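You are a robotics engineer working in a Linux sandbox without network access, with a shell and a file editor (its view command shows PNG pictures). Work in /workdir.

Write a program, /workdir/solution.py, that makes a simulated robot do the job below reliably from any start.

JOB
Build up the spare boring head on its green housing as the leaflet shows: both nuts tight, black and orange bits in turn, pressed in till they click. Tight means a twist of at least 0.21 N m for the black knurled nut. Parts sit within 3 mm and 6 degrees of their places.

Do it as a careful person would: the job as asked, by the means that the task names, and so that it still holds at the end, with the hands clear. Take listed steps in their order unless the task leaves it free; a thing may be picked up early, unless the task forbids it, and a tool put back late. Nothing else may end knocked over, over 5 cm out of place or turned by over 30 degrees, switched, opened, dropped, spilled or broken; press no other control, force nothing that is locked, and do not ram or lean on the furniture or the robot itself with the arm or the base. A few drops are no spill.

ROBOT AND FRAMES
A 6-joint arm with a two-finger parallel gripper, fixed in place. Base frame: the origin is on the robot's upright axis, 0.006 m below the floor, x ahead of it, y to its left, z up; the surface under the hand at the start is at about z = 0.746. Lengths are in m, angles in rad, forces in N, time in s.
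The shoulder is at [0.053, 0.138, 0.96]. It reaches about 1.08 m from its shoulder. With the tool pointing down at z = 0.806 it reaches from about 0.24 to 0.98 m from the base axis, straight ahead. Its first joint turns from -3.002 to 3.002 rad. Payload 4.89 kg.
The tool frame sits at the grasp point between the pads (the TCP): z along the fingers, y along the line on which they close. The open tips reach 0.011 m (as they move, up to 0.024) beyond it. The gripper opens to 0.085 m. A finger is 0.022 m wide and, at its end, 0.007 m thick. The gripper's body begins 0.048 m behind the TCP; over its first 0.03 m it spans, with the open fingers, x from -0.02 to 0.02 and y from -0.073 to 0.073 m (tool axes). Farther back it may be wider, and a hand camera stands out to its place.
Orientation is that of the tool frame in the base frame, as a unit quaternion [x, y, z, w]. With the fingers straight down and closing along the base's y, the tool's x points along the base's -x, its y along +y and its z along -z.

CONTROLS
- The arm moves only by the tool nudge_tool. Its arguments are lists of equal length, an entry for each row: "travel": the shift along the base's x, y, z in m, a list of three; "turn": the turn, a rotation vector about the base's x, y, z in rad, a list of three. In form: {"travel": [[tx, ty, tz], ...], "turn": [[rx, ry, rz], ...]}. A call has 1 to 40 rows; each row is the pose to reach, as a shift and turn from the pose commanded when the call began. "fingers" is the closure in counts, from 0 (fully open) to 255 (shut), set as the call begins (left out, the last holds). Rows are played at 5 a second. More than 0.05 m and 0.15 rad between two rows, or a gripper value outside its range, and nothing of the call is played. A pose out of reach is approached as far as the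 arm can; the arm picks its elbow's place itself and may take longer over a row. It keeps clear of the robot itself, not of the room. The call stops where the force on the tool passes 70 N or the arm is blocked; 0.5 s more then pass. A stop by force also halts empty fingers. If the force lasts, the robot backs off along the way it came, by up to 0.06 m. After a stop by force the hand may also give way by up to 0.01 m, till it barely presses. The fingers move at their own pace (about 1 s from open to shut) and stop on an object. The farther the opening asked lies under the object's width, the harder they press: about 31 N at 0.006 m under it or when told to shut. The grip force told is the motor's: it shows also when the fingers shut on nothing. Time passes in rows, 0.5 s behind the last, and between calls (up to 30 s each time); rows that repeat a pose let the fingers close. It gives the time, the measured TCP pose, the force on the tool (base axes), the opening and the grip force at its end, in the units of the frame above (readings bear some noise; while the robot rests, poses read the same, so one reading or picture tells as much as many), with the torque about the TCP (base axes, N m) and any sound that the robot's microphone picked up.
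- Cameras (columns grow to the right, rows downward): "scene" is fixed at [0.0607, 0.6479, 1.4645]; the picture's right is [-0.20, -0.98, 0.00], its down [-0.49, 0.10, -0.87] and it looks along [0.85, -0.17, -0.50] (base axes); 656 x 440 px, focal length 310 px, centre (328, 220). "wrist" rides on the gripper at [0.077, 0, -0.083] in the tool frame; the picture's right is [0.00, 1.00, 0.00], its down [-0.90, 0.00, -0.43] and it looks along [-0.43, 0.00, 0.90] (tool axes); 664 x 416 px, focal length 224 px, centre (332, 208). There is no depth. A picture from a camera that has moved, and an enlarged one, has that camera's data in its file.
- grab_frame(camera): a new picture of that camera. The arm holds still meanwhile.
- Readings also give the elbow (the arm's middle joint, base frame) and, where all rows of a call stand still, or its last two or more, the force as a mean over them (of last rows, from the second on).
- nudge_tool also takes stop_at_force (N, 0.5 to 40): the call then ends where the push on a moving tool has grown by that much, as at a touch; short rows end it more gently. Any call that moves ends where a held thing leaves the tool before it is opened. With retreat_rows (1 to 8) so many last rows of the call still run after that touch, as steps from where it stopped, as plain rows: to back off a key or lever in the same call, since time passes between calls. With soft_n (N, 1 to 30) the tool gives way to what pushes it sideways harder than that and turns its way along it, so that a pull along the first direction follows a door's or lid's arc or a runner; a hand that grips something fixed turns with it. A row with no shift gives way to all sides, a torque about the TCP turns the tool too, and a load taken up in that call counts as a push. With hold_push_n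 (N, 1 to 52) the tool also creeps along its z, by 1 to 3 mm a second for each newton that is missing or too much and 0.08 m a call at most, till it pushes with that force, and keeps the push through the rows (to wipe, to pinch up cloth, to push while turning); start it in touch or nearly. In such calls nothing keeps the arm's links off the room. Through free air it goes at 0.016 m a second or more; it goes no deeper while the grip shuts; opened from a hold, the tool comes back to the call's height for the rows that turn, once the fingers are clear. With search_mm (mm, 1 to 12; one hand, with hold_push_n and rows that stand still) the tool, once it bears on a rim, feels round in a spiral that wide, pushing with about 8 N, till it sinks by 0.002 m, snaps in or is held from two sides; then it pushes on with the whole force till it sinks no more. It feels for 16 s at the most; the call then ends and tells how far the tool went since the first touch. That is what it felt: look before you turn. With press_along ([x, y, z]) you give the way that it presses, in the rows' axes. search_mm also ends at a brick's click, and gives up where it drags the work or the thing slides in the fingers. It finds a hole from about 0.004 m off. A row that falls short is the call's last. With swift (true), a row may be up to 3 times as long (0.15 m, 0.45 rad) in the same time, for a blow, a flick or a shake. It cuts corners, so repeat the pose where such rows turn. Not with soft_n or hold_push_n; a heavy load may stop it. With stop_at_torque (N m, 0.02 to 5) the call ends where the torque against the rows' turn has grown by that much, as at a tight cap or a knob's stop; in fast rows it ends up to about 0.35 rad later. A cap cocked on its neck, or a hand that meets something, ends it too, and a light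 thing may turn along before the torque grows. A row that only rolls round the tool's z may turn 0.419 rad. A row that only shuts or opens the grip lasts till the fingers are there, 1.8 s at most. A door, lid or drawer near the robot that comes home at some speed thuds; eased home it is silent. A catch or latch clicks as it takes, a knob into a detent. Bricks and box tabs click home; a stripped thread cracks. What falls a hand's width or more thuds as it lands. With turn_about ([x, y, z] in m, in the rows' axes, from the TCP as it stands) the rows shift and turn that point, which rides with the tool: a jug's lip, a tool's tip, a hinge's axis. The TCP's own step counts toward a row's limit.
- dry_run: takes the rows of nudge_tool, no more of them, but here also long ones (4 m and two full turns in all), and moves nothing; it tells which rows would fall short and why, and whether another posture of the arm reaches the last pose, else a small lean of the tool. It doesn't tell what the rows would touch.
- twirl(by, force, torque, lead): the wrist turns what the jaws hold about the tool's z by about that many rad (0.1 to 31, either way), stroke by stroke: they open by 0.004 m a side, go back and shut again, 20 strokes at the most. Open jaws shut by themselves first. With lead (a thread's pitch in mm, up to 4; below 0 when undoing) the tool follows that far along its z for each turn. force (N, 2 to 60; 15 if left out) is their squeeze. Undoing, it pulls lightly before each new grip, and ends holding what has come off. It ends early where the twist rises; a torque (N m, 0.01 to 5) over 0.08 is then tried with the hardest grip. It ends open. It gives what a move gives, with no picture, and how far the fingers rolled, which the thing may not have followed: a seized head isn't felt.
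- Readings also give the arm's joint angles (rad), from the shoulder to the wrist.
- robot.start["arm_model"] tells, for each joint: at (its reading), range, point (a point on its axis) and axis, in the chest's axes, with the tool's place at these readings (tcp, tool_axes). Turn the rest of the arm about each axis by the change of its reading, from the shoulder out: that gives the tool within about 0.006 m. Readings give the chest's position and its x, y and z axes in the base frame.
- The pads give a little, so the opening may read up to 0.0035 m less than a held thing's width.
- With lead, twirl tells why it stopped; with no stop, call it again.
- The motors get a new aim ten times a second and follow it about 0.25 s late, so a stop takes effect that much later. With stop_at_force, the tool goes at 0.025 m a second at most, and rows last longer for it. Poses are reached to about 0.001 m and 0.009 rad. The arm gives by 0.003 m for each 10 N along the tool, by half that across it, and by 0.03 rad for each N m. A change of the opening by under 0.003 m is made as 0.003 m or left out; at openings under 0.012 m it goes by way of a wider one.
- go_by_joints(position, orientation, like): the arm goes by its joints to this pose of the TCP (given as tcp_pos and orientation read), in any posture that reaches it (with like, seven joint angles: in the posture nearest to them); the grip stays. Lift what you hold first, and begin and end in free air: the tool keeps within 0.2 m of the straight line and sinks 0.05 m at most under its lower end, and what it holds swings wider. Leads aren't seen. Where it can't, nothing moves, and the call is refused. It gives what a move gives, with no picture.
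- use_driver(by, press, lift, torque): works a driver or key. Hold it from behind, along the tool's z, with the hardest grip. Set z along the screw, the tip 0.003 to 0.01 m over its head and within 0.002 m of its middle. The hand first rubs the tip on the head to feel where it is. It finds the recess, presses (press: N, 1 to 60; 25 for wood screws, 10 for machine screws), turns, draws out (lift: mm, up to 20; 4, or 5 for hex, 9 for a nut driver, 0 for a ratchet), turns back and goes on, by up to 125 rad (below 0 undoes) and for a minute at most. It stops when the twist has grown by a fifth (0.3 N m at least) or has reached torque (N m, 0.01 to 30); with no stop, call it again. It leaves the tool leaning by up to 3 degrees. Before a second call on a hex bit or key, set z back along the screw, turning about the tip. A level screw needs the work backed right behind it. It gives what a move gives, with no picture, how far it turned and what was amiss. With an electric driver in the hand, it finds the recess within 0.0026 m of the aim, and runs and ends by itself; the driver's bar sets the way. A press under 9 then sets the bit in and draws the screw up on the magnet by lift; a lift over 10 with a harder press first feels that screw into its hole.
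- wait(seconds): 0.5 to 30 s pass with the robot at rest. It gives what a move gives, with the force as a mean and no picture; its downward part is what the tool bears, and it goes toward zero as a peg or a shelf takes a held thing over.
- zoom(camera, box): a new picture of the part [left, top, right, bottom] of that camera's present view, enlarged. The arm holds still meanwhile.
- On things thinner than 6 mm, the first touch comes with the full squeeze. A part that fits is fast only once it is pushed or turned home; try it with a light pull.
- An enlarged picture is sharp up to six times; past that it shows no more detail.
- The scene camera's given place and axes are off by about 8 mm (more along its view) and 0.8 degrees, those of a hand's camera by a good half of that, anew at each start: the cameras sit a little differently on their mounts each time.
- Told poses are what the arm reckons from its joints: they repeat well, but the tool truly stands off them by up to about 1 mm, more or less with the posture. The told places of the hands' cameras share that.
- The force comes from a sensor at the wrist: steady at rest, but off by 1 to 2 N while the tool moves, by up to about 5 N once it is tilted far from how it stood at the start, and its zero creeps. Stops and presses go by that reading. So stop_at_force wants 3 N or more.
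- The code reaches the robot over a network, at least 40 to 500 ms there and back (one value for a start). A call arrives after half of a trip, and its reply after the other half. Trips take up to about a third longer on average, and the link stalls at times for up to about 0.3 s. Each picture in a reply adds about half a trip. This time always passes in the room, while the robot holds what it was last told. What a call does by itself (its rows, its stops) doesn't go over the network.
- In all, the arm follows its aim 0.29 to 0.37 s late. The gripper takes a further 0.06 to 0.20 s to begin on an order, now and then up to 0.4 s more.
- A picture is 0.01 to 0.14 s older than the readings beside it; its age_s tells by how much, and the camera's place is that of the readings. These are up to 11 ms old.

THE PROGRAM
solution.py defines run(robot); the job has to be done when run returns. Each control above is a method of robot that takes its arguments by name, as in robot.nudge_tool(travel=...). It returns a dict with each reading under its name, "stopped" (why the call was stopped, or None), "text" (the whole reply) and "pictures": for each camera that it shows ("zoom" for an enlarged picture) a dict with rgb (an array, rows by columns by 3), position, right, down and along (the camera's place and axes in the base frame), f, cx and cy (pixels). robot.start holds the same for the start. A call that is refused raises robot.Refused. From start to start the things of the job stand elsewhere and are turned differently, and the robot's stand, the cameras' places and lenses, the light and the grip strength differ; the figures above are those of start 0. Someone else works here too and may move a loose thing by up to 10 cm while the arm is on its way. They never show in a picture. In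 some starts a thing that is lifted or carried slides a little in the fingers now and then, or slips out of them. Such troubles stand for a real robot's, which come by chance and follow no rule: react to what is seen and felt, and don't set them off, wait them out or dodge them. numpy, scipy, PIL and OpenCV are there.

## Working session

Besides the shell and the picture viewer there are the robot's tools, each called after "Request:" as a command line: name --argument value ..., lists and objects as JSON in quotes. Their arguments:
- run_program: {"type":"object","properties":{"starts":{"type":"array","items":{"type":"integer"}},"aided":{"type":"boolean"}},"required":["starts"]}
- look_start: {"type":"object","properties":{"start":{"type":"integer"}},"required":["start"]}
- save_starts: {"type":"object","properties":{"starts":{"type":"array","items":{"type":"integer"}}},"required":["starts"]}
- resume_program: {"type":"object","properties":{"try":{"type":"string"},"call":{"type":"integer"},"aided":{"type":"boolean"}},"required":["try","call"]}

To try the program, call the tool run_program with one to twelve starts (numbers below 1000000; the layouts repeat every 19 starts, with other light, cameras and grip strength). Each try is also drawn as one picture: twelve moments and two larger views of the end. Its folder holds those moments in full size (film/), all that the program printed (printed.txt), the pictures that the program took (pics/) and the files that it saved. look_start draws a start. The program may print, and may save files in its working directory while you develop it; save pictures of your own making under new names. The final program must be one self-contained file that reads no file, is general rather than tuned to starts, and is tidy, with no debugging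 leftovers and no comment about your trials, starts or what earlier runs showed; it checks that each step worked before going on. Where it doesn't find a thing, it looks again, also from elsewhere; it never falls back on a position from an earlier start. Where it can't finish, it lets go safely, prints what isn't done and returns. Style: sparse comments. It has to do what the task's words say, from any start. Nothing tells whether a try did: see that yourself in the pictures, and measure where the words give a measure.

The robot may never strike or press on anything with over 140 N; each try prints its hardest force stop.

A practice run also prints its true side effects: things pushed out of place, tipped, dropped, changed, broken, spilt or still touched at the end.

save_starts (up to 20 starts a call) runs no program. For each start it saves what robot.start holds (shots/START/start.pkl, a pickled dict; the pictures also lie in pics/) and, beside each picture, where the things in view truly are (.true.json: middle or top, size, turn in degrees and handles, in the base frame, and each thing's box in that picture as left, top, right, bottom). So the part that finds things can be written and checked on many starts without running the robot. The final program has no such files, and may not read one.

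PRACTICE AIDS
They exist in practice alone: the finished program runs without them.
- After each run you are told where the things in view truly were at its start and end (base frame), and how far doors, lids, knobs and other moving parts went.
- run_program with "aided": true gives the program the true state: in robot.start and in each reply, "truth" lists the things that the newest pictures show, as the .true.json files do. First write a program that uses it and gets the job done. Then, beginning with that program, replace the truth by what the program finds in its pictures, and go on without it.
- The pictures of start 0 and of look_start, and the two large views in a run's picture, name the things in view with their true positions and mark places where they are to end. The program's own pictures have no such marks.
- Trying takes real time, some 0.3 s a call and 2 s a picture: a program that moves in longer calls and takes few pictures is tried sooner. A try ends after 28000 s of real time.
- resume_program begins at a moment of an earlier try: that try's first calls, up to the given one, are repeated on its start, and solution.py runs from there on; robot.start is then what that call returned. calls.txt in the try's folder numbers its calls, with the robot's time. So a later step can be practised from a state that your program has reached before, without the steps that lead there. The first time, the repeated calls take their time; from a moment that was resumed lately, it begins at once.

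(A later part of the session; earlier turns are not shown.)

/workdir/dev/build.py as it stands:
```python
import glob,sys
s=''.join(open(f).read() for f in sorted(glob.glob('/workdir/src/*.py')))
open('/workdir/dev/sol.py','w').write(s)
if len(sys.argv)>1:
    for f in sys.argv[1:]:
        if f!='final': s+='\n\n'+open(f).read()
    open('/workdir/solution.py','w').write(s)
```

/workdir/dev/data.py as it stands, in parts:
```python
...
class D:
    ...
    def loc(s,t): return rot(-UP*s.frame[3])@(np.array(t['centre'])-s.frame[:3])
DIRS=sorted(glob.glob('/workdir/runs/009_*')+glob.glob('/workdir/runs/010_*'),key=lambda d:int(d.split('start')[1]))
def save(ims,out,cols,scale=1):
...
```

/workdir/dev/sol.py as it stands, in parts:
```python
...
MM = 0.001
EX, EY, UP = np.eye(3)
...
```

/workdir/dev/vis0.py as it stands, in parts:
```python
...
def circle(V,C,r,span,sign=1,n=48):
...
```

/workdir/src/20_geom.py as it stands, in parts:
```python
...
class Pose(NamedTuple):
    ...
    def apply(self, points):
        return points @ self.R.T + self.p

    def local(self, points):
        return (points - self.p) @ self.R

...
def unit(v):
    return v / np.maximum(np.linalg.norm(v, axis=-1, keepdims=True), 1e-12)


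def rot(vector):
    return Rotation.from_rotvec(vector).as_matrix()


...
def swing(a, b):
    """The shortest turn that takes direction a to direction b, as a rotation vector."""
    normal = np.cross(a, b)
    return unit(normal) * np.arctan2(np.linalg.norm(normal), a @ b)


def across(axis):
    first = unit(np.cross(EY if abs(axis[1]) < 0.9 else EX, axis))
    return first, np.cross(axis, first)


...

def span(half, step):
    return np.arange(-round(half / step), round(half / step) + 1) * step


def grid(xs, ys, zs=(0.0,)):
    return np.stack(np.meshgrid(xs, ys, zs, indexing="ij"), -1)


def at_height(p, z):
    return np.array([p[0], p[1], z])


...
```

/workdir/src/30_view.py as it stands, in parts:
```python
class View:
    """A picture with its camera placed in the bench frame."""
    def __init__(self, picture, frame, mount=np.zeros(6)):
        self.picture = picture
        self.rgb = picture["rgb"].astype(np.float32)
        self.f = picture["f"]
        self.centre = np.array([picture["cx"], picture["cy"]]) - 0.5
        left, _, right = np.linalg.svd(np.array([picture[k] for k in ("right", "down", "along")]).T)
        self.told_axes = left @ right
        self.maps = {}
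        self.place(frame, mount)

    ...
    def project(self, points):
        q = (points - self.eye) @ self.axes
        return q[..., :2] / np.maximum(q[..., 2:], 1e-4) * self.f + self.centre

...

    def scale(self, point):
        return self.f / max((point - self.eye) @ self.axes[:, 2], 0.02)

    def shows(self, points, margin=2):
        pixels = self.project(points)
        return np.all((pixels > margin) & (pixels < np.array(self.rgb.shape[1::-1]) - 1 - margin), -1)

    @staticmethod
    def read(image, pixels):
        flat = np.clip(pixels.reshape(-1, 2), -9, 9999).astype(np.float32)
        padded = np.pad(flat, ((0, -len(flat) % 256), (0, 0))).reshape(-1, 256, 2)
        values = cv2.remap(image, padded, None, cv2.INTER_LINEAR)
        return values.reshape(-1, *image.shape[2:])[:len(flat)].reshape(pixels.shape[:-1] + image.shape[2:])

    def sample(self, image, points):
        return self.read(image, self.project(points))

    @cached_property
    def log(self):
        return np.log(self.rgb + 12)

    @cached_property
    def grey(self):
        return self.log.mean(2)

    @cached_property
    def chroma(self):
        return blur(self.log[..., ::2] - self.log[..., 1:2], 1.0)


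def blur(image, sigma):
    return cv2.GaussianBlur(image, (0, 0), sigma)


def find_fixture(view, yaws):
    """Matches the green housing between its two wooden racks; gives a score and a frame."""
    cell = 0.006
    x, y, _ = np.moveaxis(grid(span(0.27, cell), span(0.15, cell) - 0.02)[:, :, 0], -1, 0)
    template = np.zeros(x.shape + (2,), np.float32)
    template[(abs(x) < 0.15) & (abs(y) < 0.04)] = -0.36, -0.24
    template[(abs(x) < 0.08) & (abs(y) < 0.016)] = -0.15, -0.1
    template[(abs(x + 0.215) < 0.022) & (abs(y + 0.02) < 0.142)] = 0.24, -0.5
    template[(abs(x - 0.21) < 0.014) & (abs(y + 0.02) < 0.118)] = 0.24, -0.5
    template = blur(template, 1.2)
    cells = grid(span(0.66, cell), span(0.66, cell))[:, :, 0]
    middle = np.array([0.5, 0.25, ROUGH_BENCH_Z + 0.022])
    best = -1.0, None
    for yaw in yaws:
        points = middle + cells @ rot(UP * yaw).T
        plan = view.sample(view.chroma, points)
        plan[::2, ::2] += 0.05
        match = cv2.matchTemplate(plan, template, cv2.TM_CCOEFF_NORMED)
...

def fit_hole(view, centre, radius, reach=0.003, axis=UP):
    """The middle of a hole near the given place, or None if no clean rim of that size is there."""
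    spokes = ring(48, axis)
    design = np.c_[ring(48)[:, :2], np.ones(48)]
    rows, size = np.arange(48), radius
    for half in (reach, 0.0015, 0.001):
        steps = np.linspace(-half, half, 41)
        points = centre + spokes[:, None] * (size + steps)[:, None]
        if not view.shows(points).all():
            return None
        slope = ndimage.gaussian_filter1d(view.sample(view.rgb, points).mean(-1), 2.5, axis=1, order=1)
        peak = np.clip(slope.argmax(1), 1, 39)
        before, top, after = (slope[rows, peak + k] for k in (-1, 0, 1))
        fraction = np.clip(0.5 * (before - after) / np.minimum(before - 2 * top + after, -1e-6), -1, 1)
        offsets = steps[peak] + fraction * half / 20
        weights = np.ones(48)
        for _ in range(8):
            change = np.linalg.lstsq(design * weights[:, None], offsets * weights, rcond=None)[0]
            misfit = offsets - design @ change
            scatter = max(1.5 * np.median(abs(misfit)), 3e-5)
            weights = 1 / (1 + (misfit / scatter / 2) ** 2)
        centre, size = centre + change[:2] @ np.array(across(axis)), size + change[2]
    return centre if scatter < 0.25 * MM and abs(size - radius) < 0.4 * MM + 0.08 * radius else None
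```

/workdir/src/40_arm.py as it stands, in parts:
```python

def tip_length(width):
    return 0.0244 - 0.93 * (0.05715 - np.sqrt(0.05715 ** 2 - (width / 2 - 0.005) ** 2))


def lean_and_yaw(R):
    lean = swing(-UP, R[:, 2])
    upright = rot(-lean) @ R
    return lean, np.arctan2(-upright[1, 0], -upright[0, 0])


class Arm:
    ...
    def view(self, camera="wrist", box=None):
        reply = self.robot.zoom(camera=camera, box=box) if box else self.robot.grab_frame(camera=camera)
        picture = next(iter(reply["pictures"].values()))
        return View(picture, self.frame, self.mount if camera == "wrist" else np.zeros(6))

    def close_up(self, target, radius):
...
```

View /workdir/a.png

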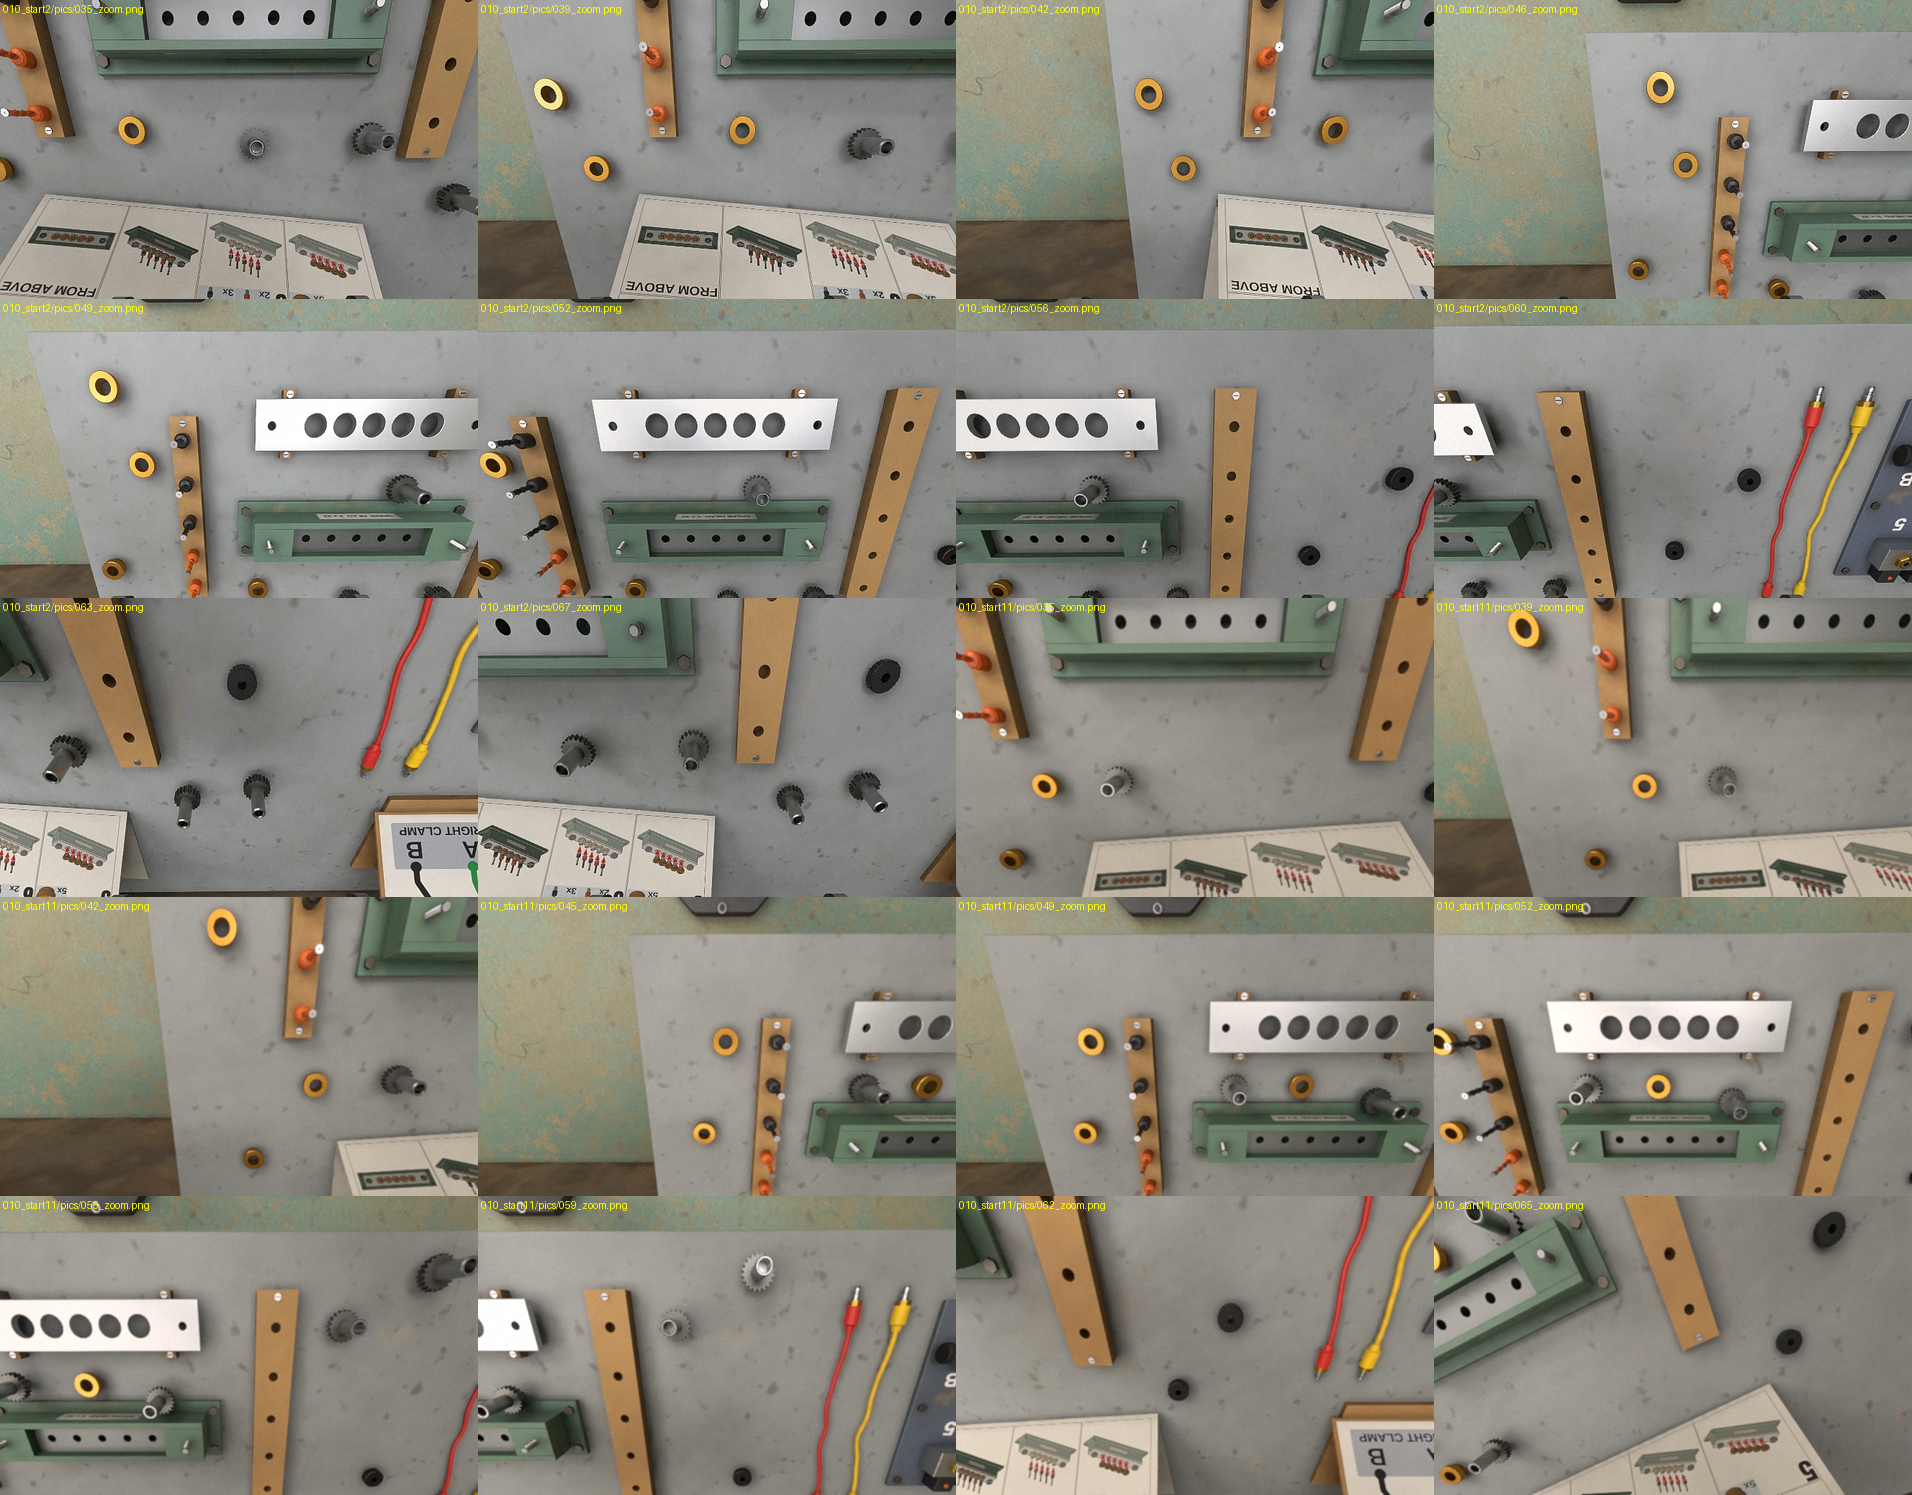

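```bash
cd /workdir && cat > src/25_shapes.py <<'E'

def box_distance(points, low, high):
    outside = np.maximum(low - points, points - high)
    return np.linalg.norm(np.maximum(outside, 0), axis=-1) + np.minimum(outside.max(-1), 0)


class Round:
    """A turned part, foot at z = 0: a stack of cylinders (radius, bottom, top), and rims on its end faces."""

    def __init__(self, name, colour, stack, rims, grip, tips):
        self.name, self.colour = name, colour
        self.stack, self.rims = np.array(stack) * MM, np.array(rims).reshape(-1, 2) * MM
        self.grip, self.tips = self.stack[grip], tips * MM
        self.width, self.height = 2 * self.grip[0], self.stack[-1, 2]
        self.middle = UP * (self.height / 2 + self.stack[self.stack[:, 0].argmax(), 1:].mean()) / 2
        self.size = np.hypot(self.stack[:, 0].max(), self.height / 2)
        self.cloud = np.concatenate([ring(12) * r + UP * z for r, low, high in self.stack
                                     for z in np.linspace(low, high, 2 + int((high - low) / 0.012))])

    def distance(self, points):
        flat = np.stack([np.hypot(points[..., 0], points[..., 1]), points[..., 2]], -1)
        return np.min([box_distance(flat, (-r, low), (r, high)) for r, low, high in self.stack], 0)

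    def outline(self, eye):
        """Points on the edges that are seen from the eye, and the edges' directions."""
        points, tangents = [], []
        toward = unit(at_height(eye, 0) + 1e-9)

        def add_circle(radius, z, face_seen):
            spokes = ring(8 + 4 * int(radius / 0.002))
            spokes = spokes if face_seen else spokes[spokes @ eye > radius]
            points.append(spokes * radius + UP * z)
            tangents.append(spokes[:, [1, 0, 2]] * (-1, 1, 0))

        for r, low, high in self.stack:
            add_circle(r, low, eye[2] < low)
            add_circle(r, high, eye[2] > high)
            cosine = r / max(toward @ eye, 1e-6)
            if cosine < 0.7:
                levels = np.linspace(low, high, 3 + int((high - low) * (toward @ unit(eye)) / 0.002))[1:-1, None]
                for side in (1, -1):
                    spoke = cosine * toward + side * np.sqrt(1 - cosine ** 2) * toward[[1, 0, 2]] * (-1, 1, 0)
                    points.append(r * spoke + UP * levels)
                    tangents.append(UP * np.ones_like(levels))
        for r, z in self.rims:
            if (eye[2] > z) == (z > 0):
                add_circle(r, z, True)
        points, tangents = np.concatenate(points), np.concatenate(tangents)
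        rays = points[:, None] + unit(eye - points)[:, None] * np.geomspace(0.0007, 0.05, 9)[:, None]
        radial, z = np.hypot(rays[..., 0], rays[..., 1]), rays[..., 2]
        hidden = np.any([(radial < r - 1e-4) & (z > low) & (z < high) for r, low, high in self.stack], (0, 2))
        return points[~hidden], tangents[~hidden]

    def skin(self, eye):
        """Points that show the part's own colour."""
        r, low, high = self.stack[self.stack[:, 0].argmax()]
        return ring(12) * 0.78 * r + UP * np.interp(unit(eye)[2], (-0.7, 0.7), (low, high))


class Plate:
    """The cover, underside at z = 0."""
    name, width, height, size = "cover", 0.052, 0.010, 0.133
    middle, corner = UP * 0.005, np.array([0.130, 0.026, 0.010])
    holes = np.array([[x, 0, 10] for x in (-64, -32, 0, 32, 64, -112, 112)]) * MM
    radii = np.array([12.35] * 5 + [4.55] * 2) * MM
    cloud = grid(span(0.13, 0.01), span(0.026, 0.013), (0, 0.01)).reshape(-1, 3)

    def distance(self, points):
        return box_distance(points, self.corner * (-1, -1, 0), self.corner)

    def outline(self, eye):
        spokes = ring(24)
        sides = grid(span(0.125, 0.005), (-0.026, 0.026), [0.01]).reshape(-1, 3)
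        ends = grid((-0.13, 0.13), span(0.024, 0.004), [0.01]).reshape(-1, 3)
        points = [sides, ends] + [hole + spokes * r for hole, r in zip(self.holes, self.radii)]
        tangents = [EX + 0 * sides, EY + 0 * ends] + [np.cross(UP, spokes)] * len(self.holes)
        return np.concatenate(points), np.concatenate(tangents)


BIT_STACK = [(5, 0, 18), (8, 18, 34), (3.25, 34, 73)]
SPINDLE = Round("spindle", "dark", [(5, 0, 18), (14.8, 18, 30), (8, 30, 69), (7, 69, 70)], [(6, 70)], grip=2, tips=45)
NUT = Round("nut", "dark", [(9, 0, 5), (13.7, 5, 17)], [(4, 0), (4, 17)], grip=1, tips=4)
BUSH = Round("bush", "bronze", [(12, 0, 9), (15, 9, 18)], [(8.25, 0), (8.25, 18)], grip=1, tips=10.5)
BLACK_BIT = Round("black bit", "dark", BIT_STACK, [], grip=1, tips=22)
ORANGE_BIT = Round("orange bit", "orange", BIT_STACK, [], grip=1, tips=22)
COVER = Plate()


def tip_length(width):
    return 0.0244 - 0.93 * (0.05715 - np.sqrt(0.05715 ** 2 - (width / 2 - 0.005) ** 2))


def finger_sections(width):
    """Cross-sections of a finger in the tool frame: z, inner y, outer y, half width."""
    tip, inner = tip_length(width) / MM, width / 2 / MM
    return np.array([(tip, inner, inner + 7, 11), (tip - 6, inner, inner + 7, 11), (tip - 8, inner, inner + 11, 11),
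                     (tip - 20, inner, inner + 14, 11), (tip - 40, inner, inner + 28, 14),
                     (-50, inner, 62 + inner / 4, 20)]) * MM


@lru_cache(maxsize=None)
def hand_cloud(opening_mm):
    """Points on the surface of the fingers, the gripper's body and the camera."""
    sections = finger_sections(opening_mm * MM)
    points = []
    for z in sections[0, 0] - np.array([0, 3, 6, 8, 12, 16, 20, 25, 30, 35, 40, 47, 54, 61, 68]) * MM:
        inner, outer, half = (np.interp(-z, -sections[:, 0], sections[:, k]) for k in (1, 2, 3))
        section = grid(np.linspace(-half, half, 4), np.linspace(inner, outer, 2 + int((outer - inner) / 0.01)), [z])
        points += [section, section * (1, -1, 1)]
    points.append(grid(span(0.02, 0.01), span(0.073, 0.0122), (-0.05, -0.07, -0.088)))
    points.append(grid(np.linspace(0.04, 0.098, 6), span(0.018, 0.009), (-0.074, -0.094, -0.114)))
    points.append(grid((-0.057, -0.045), span(0.024, 0.012), (-0.078, -0.1, -0.12)))
    points += [ring(20) * 0.041 - UP * back for back in np.arange(0.085, 0.21, 0.02)]
    return np.concatenate([p.reshape(-1, 3) for p in points])

E
python3 - <<'E'
s=open('/workdir/src/40_arm.py').read()
a=s.index('def tip_length'); b=s.index('def lean_and_yaw')
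s=s[:a]+s[b:]
s=s.replace('''        return View(picture, self.frame, self.mount if camera == "wrist" else np.zeros(6))
''','''        if camera == "scene":
            return View(picture, self.frame)
        return View(picture, self.frame, self.mount).hide_fingers(self.measured, self.width)
''')
open('/workdir/src/40_arm.py','w').write(s)
s=open('/workdir/src/20_geom.py').read()
a=s.index('def across'); b=s.index('def span')
s=s[:a]+'''def pointing(axis):
    return rot(swing(UP, unit(axis + 1e-9)))


@lru_cache(maxsize=None)
def ring(n):
    angle = (np.arange(n) + 0.5)[:, None] * 2 * np.pi / n
    return np.cos(angle) * EX + np.sin(angle) * EY


'''+s[b:]
open('/workdir/src/20_geom.py','w').write(s)
s=open('/workdir/src/30_view.py').read()
s=s.replace("reach=0.003, axis=UP):","reach=0.003):").replace("ring(48, axis)","ring(48)").replace("np.c_[ring(48)[:, :2]","np.c_[spokes[:, :2]").replace("centre + change[:2] @ np.array(across(axis))","centre + at_height(change, 0)")
s=s.replace('''        self.maps = {}
''','''        self.free = np.pad(np.ones(np.array(self.rgb.shape[:2]) - 6, np.float32), 3)
        self.edge_maps = {}
''')
a=s.index('    def shows'); b=s.index('    @staticmethod')
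s=s[:a]+'''    def hide_fingers(self, hand, width):
        for side in (1, -1):
            corners = [[(x, side * y, z) for x in (-half, half) for y in (inner - 0.001, outer + 0.003)]
                       for z, inner, outer, half in finger_sections(width) + (0.001, 0, 0, 0.002)]
            pixels = self.project(hand.apply(np.array(corners))).astype(np.int32)
            for k in range(len(pixels) - 1):
                cv2.fillConvexPoly(self.free, cv2.convexHull(pixels[k:k + 2].reshape(-1, 2)), 0)
        return self

    def shows(self, points):
        return self.sample(self.free, points) > 0.5

'''+s[b:]
s=s.replace('''

def blur(image''','''
    @cached_property
    def colours(self):
        """How well each pixel fits each of the parts' colours, judged against the grey bench."""
        plain = (np.linalg.norm(self.chroma, axis=2) < 0.2) & (self.free > 0)
        plain &= self.grey >= (np.percentile(self.grey[plain], 70) - 0.6 if plain.any() else 0)
        weight = plain.astype(np.float32) + 1e-3
        red, blue = np.moveaxis(self.chroma - np.average(self.chroma.reshape(-1, 2), 0, weight.ravel()), 2, 0)
        bench = cv2.blur(self.grey * weight, (181, 181)) / cv2.blur(weight, (181, 181))
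        return {"dark": ramp(bench - blur(self.grey, 1), 0.1, 0.6) * ramp(np.hypot(red, blue), 0.3, 0.15),
                "bronze": ramp(-blue - 0.6 * red, 0.3, 0.5) * ramp(red, 0.7, 0.55),
                "orange": ramp(red + 0.3 * blue, 0.3, 0.5)}

    def edges(self, sigma):
        """Edge directions as doubled angles, of length one on a clear edge and near zero on plain ground."""
        sigma = 1.4 ** max(round(np.log(sigma) / np.log(1.4)), 0)
        if sigma not in self.edge_maps:
            smooth = blur(self.root, sigma)
            dx, dy = (cv2.Sobel(smooth, -1, k, 1 - k, scale=sigma / 8) for k in (1, 0))
            xx, xy, yy = (cv2.transform(a * b, np.ones((1, 3))) for a, b in ((dx, dx), (dx, dy), (dy, dy)))
            floor = 6 * np.median((xx + yy)[::4, ::4]) + 0.01
            self.edge_maps[sigma] = np.dstack([xx - yy, 2 * xy]) / (xx + yy + floor)[..., None]
        return self.edge_maps[sigma]

    @cached_property
    def root(self):
        return np.sqrt(self.rgb + 8)


def ramp(values, zero, one):
    return np.clip((values - zero) / (one - zero), 0, 1).astype(np.float32)


def blur(image''')
open('/workdir/src/30_view.py','w').write(s)
E
cat > src/35_fit.py <<'E'

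SLIDING = np.eye(6)[:2]
FREE = np.eye(6)


def seen_outline(shape, pose, view):
    """The outline's points, their pixels and the edges' normals in the picture."""
    points, tangents = shape.outline(pose.local(view.eye))
    points = pose.apply(points)
    pixels = view.project(points)
    along = unit(view.project(points + 1e-4 * tangents @ pose.R.T) - pixels)
    return points, pixels, along[:, ::-1] * (1, -1)


def match(shape, pose, views, grain=0.0003, shifts=np.zeros((1, 3))):
    """The share of the outline that lies on edges of the pictures, for each shift of the pose."""
    middle = pose.apply(shape.middle)
    total, seen = 0.0, 0.0
    for view in views:
        _, pixels, (nx, ny) = (a.T if k == 2 else a for k, a in enumerate(seen_outline(shape, pose, view)))
        centre = view.project(middle)
        growth = 1 / (1 + shifts @ view.axes[:, 2] * view.scale(middle) / view.f)
        moved = view.project(middle + shifts)[:, None] + (pixels - centre) * growth[:, None, None]
        free = view.read(view.free, moved)
        edges = view.read(view.edges(grain * view.scale(middle)), moved)
        total += ((edges[..., 0] * (nx ** 2 - ny ** 2) + edges[..., 1] * 2 * nx * ny) * free).mean(1)
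        seen += free.mean(1)
    return total / np.maximum(seen, 0.6)


def tint(shape, pose, views):
    """The share of the part's skin that has its colour."""
    total, seen = 0.0, 1e-6
    for view in views:
        points = pose.apply(shape.skin(pose.local(view.eye)))
        free = view.shows(points)
        total, seen = total + view.sample(view.colours[shape.colour], points) @ free, seen + free.sum()
    return total / seen


def refine(shape, pose, views, freedom, reaches=(3, 2, 1.2, 0.8, 0.5, 0.5)):
    """Pulls the outline onto the nearest edges. The rows of freedom are the allowed shifts and turns."""
    steps = np.linspace(-1.5, 1.5, 25)
    twists = freedom * np.repeat([1, 1 / shape.size], 3)
    for reach in reaches:
        middle = pose.apply(shape.middle)
        rows, offsets, weights = [], [], []
        for view in views:
            points, pixels, normals = seen_outline(shape, pose, view)
            scale = view.scale(middle)
            half = max(reach * MM * scale, 2)
            profile = view.read(view.root, pixels[:, None] + normals[:, None] * steps[:, None] * half)
            slope = ndimage.gaussian_filter1d(profile, max(1.0, 6 / half), axis=1, order=1)
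            pull = (slope ** 2).sum(-1) * np.exp(-1.5 * steps ** 2) + 1e-9
            offsets.append(pull ** 2 @ steps / (pull ** 2).sum(1) * half / scale)
            weights.append(view.read(view.free, pixels) * pull.max(1) / (pull.max(1) + 0.01) * reach * MM * scale / half)
            moved = points + 1e-5 * (twists[:, None, :3] + np.cross(twists[:, None, 3:], points - middle))
            rows.append(((view.project(moved) - pixels) * normals).sum(-1).T / scale / 1e-5)
        rows, offsets, weights = map(np.concatenate, (rows, offsets, weights))
        change = np.zeros(len(twists))
        for tolerance in (1.0, 0.5, 0.3, 0.3):
            w = weights / (1 + ((offsets - rows @ change) / (tolerance * reach * MM)) ** 2)
            change = np.linalg.solve(rows.T * w @ rows + 0.02 * np.eye(len(twists)), rows.T @ (w * offsets))
        twist = change @ twists
        R = rot(twist[3:]) @ pose.R
        pose = Pose(middle + twist[:3] - R @ shape.middle, R)
    return pose

E
cat >> dev/data.py <<'E'
SH={'spindle':SPINDLE,'nut':NUT,'bush':BUSH,'black bor':BLACK_BIT,'orange':ORANGE_BIT,'cover':COVER}
def shape_of(t): return [v for k,v in SH.items() if k in t['name']][0]
def draw(view,items,im=None,k=1):
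    im=cv2.resize(view.rgb.astype(np.uint8),None,fx=k,fy=k,interpolation=cv2.INTER_CUBIC) if im is None else im
    for it in items:
        sh,pose=it[:2]; col=it[2] if len(it)>2 else (255,0,255)
        pts,px,n=seen_outline(sh,pose,view)
        for p,f in zip(px,view.read(view.free,px)):
            if f>.5: cv2.circle(im,tuple((((p+.5)*k-.5)*16).astype(int).tolist()),16,col,-1,cv2.LINE_AA,4)
    return im
def label(im,s): cv2.putText(im,s,(3,14),0,.5,(255,255,0),1); return im
E
cat > dev/t2.py <<'E'
from data import *
import time
ims=[];R={}
rng=np.random.default_rng(0)
for d in DIRS[::3]:
    x=D(d)
    for v,t in x.close:
        if t['tilt']>5: continue
        sh=shape_of(t); p=x.loc(t); p[2]={BLACK_BIT:.005,ORANGE_BIT:.005,COVER:.016}.get(sh,0)
        t0=time.time()
        a=refine(sh,Pose(p+[*rng.normal(0,.001,2),0]),[v],SLIDING); dt=time.time()-t0
        sv=[w for w in x.survey if w.shows(p+sh.middle)]
        b=refine(sh,Pose(p),sv,SLIDING)
        c=refine(sh,a,[v],FREE,(.8,.5,.5))
        R.setdefault(sh.name,[]).append([*(a.p-p)[:2]*1000,*(b.p-a.p)[:2]*1000,match(sh,a,[v])[0],tint(sh,a,[v]),match(sh,b,sv)[0],tint(sh,b,sv),len(sv),(c.apply(sh.middle)-a.apply(sh.middle))[2]*1000,np.degrees(c.tilt),dt])
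        if d==DIRS[0] and len(R[sh.name])<3: ims.append(draw(v,[(sh,a)])[:,124:540])
    if d==DIRS[0]:
        for v in x.survey[5:7]+x.survey[:1]: ims.append((np.dstack([v.colours[k] for k in('orange','bronze','dark')])*255)[:,124:540])
for k,r in R.items():
    r=np.array(r); print(k,len(r)); print(' mean',r.mean(0).round(2)); print(' min ',r.min(0).round(2)); print(' max ',r.max(0).round(2))
save(ims,'a.png',4)
E
cd dev; python3 t2.py
```

```text
Traceback (most recent call last):
  File "/workdir/dev/t2.py", line 15, in <module>
    R.setdefault(sh.name,[]).append([*(a.p-p)[:2]*1000,*(b.p-a.p)[:2]*1000,match(sh,a,[v])[0],tint(sh,a,[v]),match(sh,b,sv)[0],tint(sh,b,sv),len(sv),(c.apply(sh.middle)-a.apply(sh.middle))[2]*1000,np.degrees(c.tilt),dt])
                                                                                              ~~~~^^^^^^^^^^
  File "/workdir/dev/sol.py", line 428, in tint
    points = pose.apply(shape.skin(pose.local(view.eye)))
                        ^^^^^^^^^^
AttributeError: 'Plate' object has no attribute 'skin'
```

View /workdir/a.png

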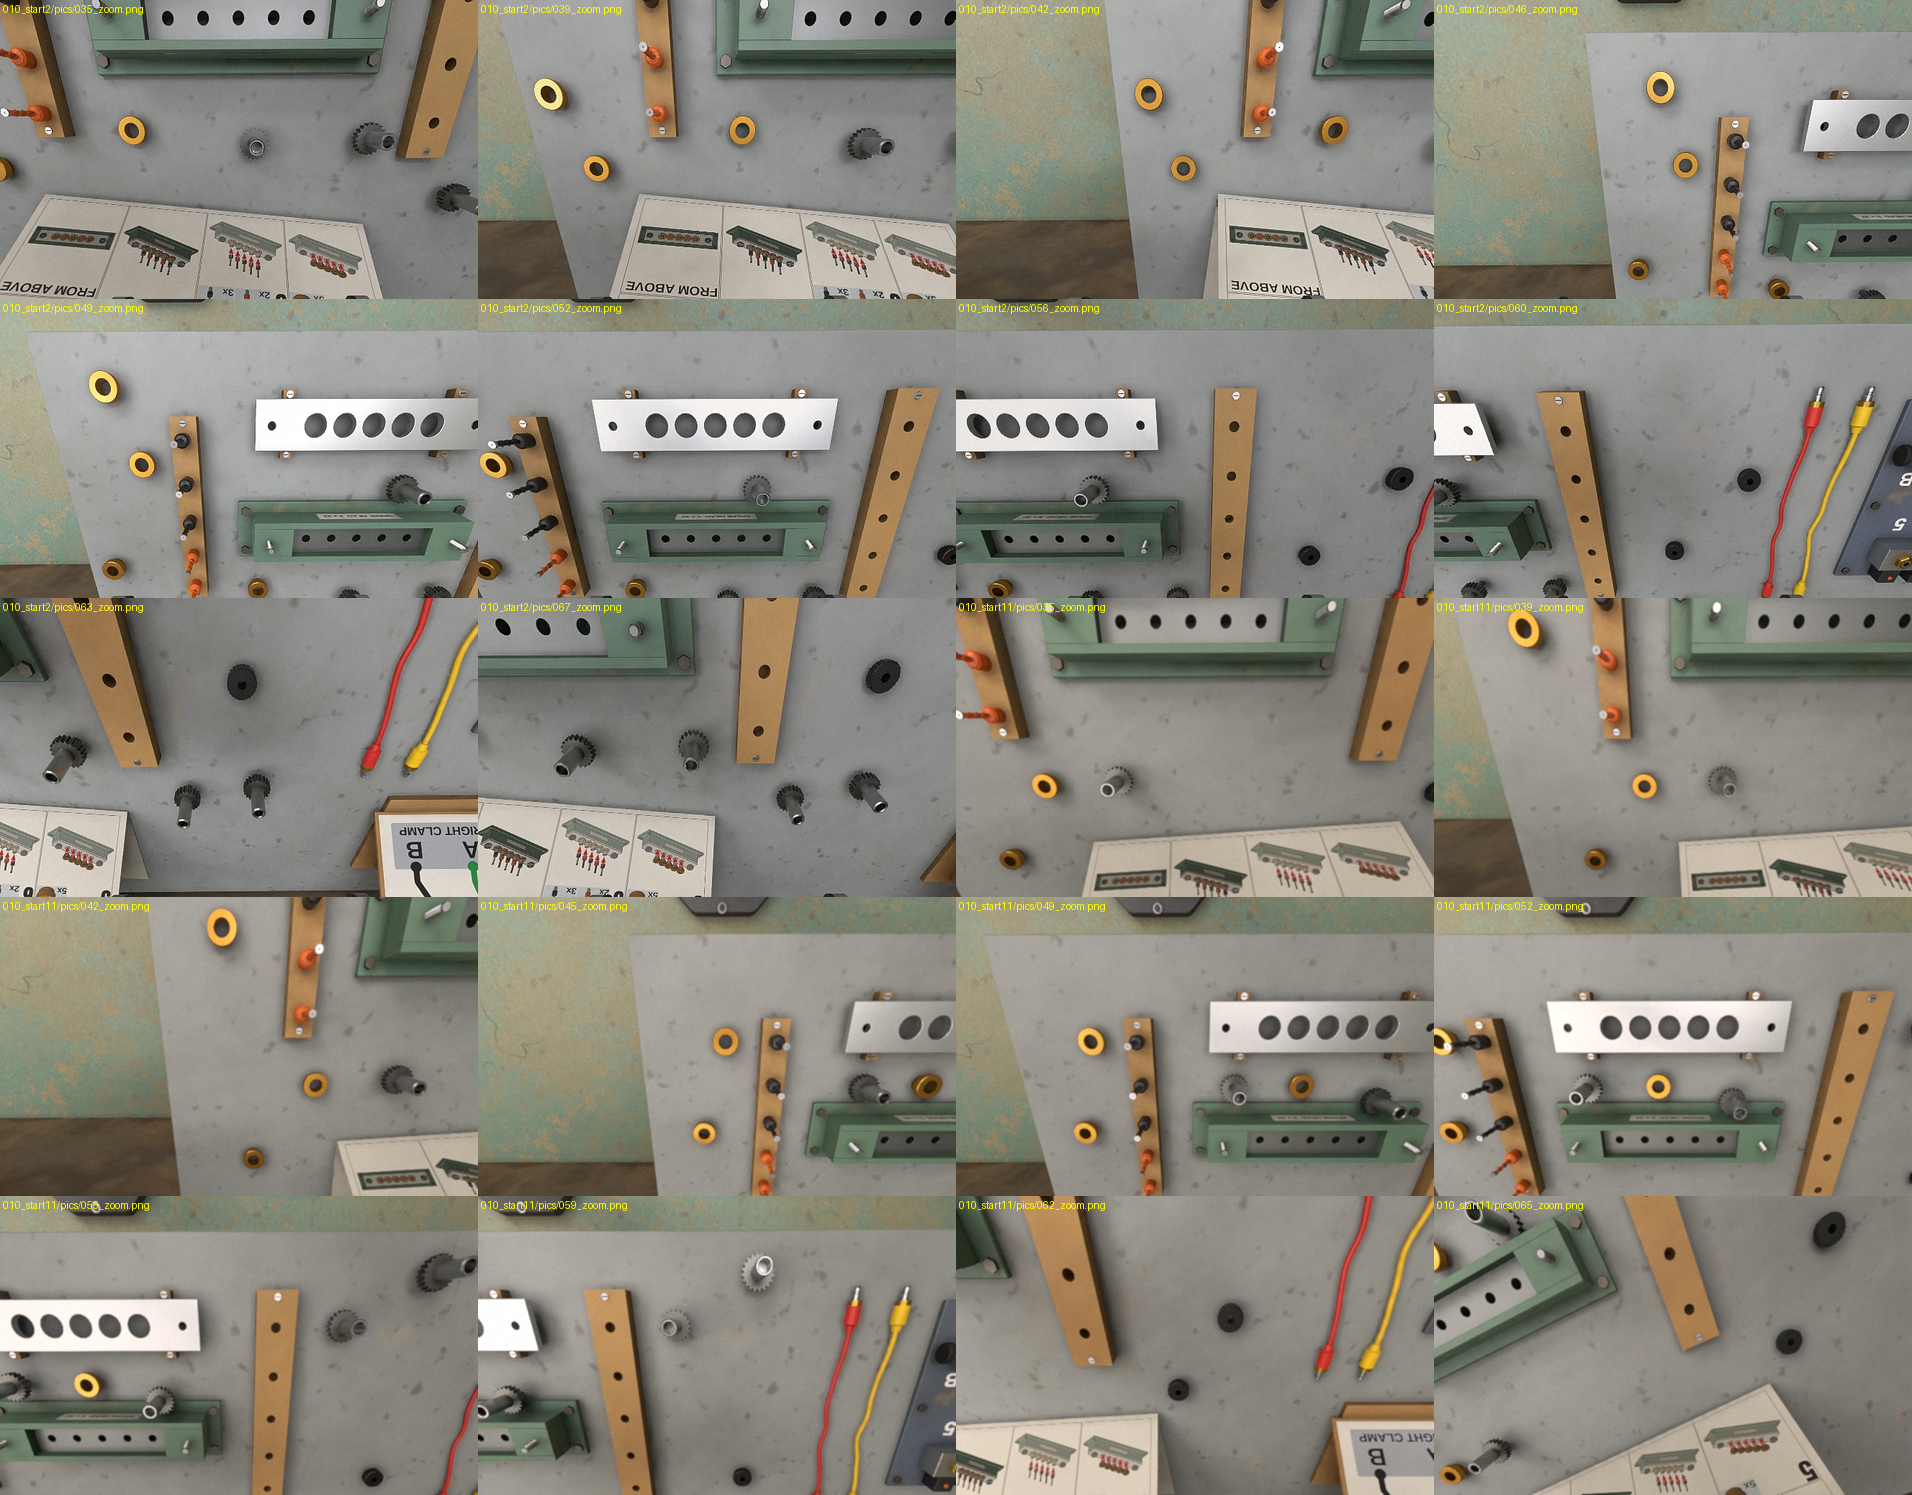

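```bash
cd /workdir && python3 - <<'E'
s=open('src/25_shapes.py').read()
s=s.replace('''name, width, height, size = "cover", 0.052''','''name, colour, width, height, size = "cover", "metal", 0.052''')
s=s.replace('''        return np.concatenate(points), np.concatenate(tangents)


BIT''','''        return np.concatenate(points), np.concatenate(tangents)

    def skin(self, eye):
        return grid(span(0.12, 0.02), (-0.019, 0.019), [0.01]).reshape(-1, 3)


BIT''')
open('src/25_shapes.py','w').write(s)
s=open('src/30_view.py').read()
s=s.replace('''"orange": ramp(red + 0.3 * blue, 0.3, 0.5)}''','''"orange": ramp(red + 0.3 * blue, 0.3, 0.5),
                "metal": ramp(np.hypot(red, blue), 0.3, 0.15)}''')
open('src/30_view.py','w').write(s)
E
cd dev; python3 t2.py
```

```text
nut 12
 mean [ 0.15  0.18 -0.36  0.28  0.78  1.    0.85  0.96  3.5  -1.1   1.13  0.01]
 min  [-1.06 -0.84 -1.   -0.18  0.7   1.    0.78  0.68  2.   -1.92  0.61  0.  ]
 max  [ 0.93  1.01  0.07  0.68  0.87  1.    0.91  1.    8.   -0.45  1.62  0.01]
spindle 28
 mean [ 0.06  0.29 -0.16  0.04  0.5   0.44  0.48  0.69  3.96 -1.77  0.32  0.01]
 min  [-1.   -0.5  -0.93 -0.69  0.39  0.1   0.41  0.32  2.   -2.61  0.09  0.01]
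 max  [ 1.22  1.32  0.39  0.77  0.61  0.78  0.53  0.93  8.   -0.56  0.63  0.01]
cover 6
 mean [ 0.05  0.33 -0.4  -0.04  0.97  1.    0.95  1.    3.   -0.34  1.09  0.01]
 min  [-0.93 -0.47 -0.81 -0.27  0.94  1.    0.9   1.    3.   -0.53  0.9   0.01]
 max  [ 1.28  0.93 -0.11  0.16  0.98  1.    0.99  1.    3.   -0.24  1.43  0.01]
bush 30
 mean [ 0.09  0.3  -0.12 -0.36  0.97  1.    0.91  0.94  4.23 -1.34  1.15  0.  ]
 min  [-0.67 -1.09 -1.3  -1.62  0.96  1.    0.82  0.49  2.   -2.88  0.15  0.  ]
 max  [ 0.96  1.3   0.55  0.57  0.98  1.    0.96  1.    9.   -0.51  3.38  0.01]
orange bit 6
 mean [ 0.27  0.16 -0.28 -0.21  0.7   1.    0.59  0.92  6.   -1.69  0.42  0.  ]
 min  [-0.59 -0.26 -0.52 -0.83  0.66  0.99  0.55  0.86  6.   -2.17  0.38  0.  ]
 max  [ 1.29  0.73  0.21  0.16  0.74  1.    0.62  0.96  6.   -1.41  0.52  0.  ]
black bit 12
 mean [ 0.26  0.25 -0.22 -0.3   0.69  1.    0.62  0.9   3.   -3.    0.55  0.  ]
 min  [-0.29 -0.99 -0.87 -0.67  0.65  0.98  0.57  0.82  3.   -3.55  0.41  0.  ]
 max  [ 0.83  1.27  0.31  0.12  0.72  1.    0.68  0.95  3.   -2.24  0.64  0.01]
```

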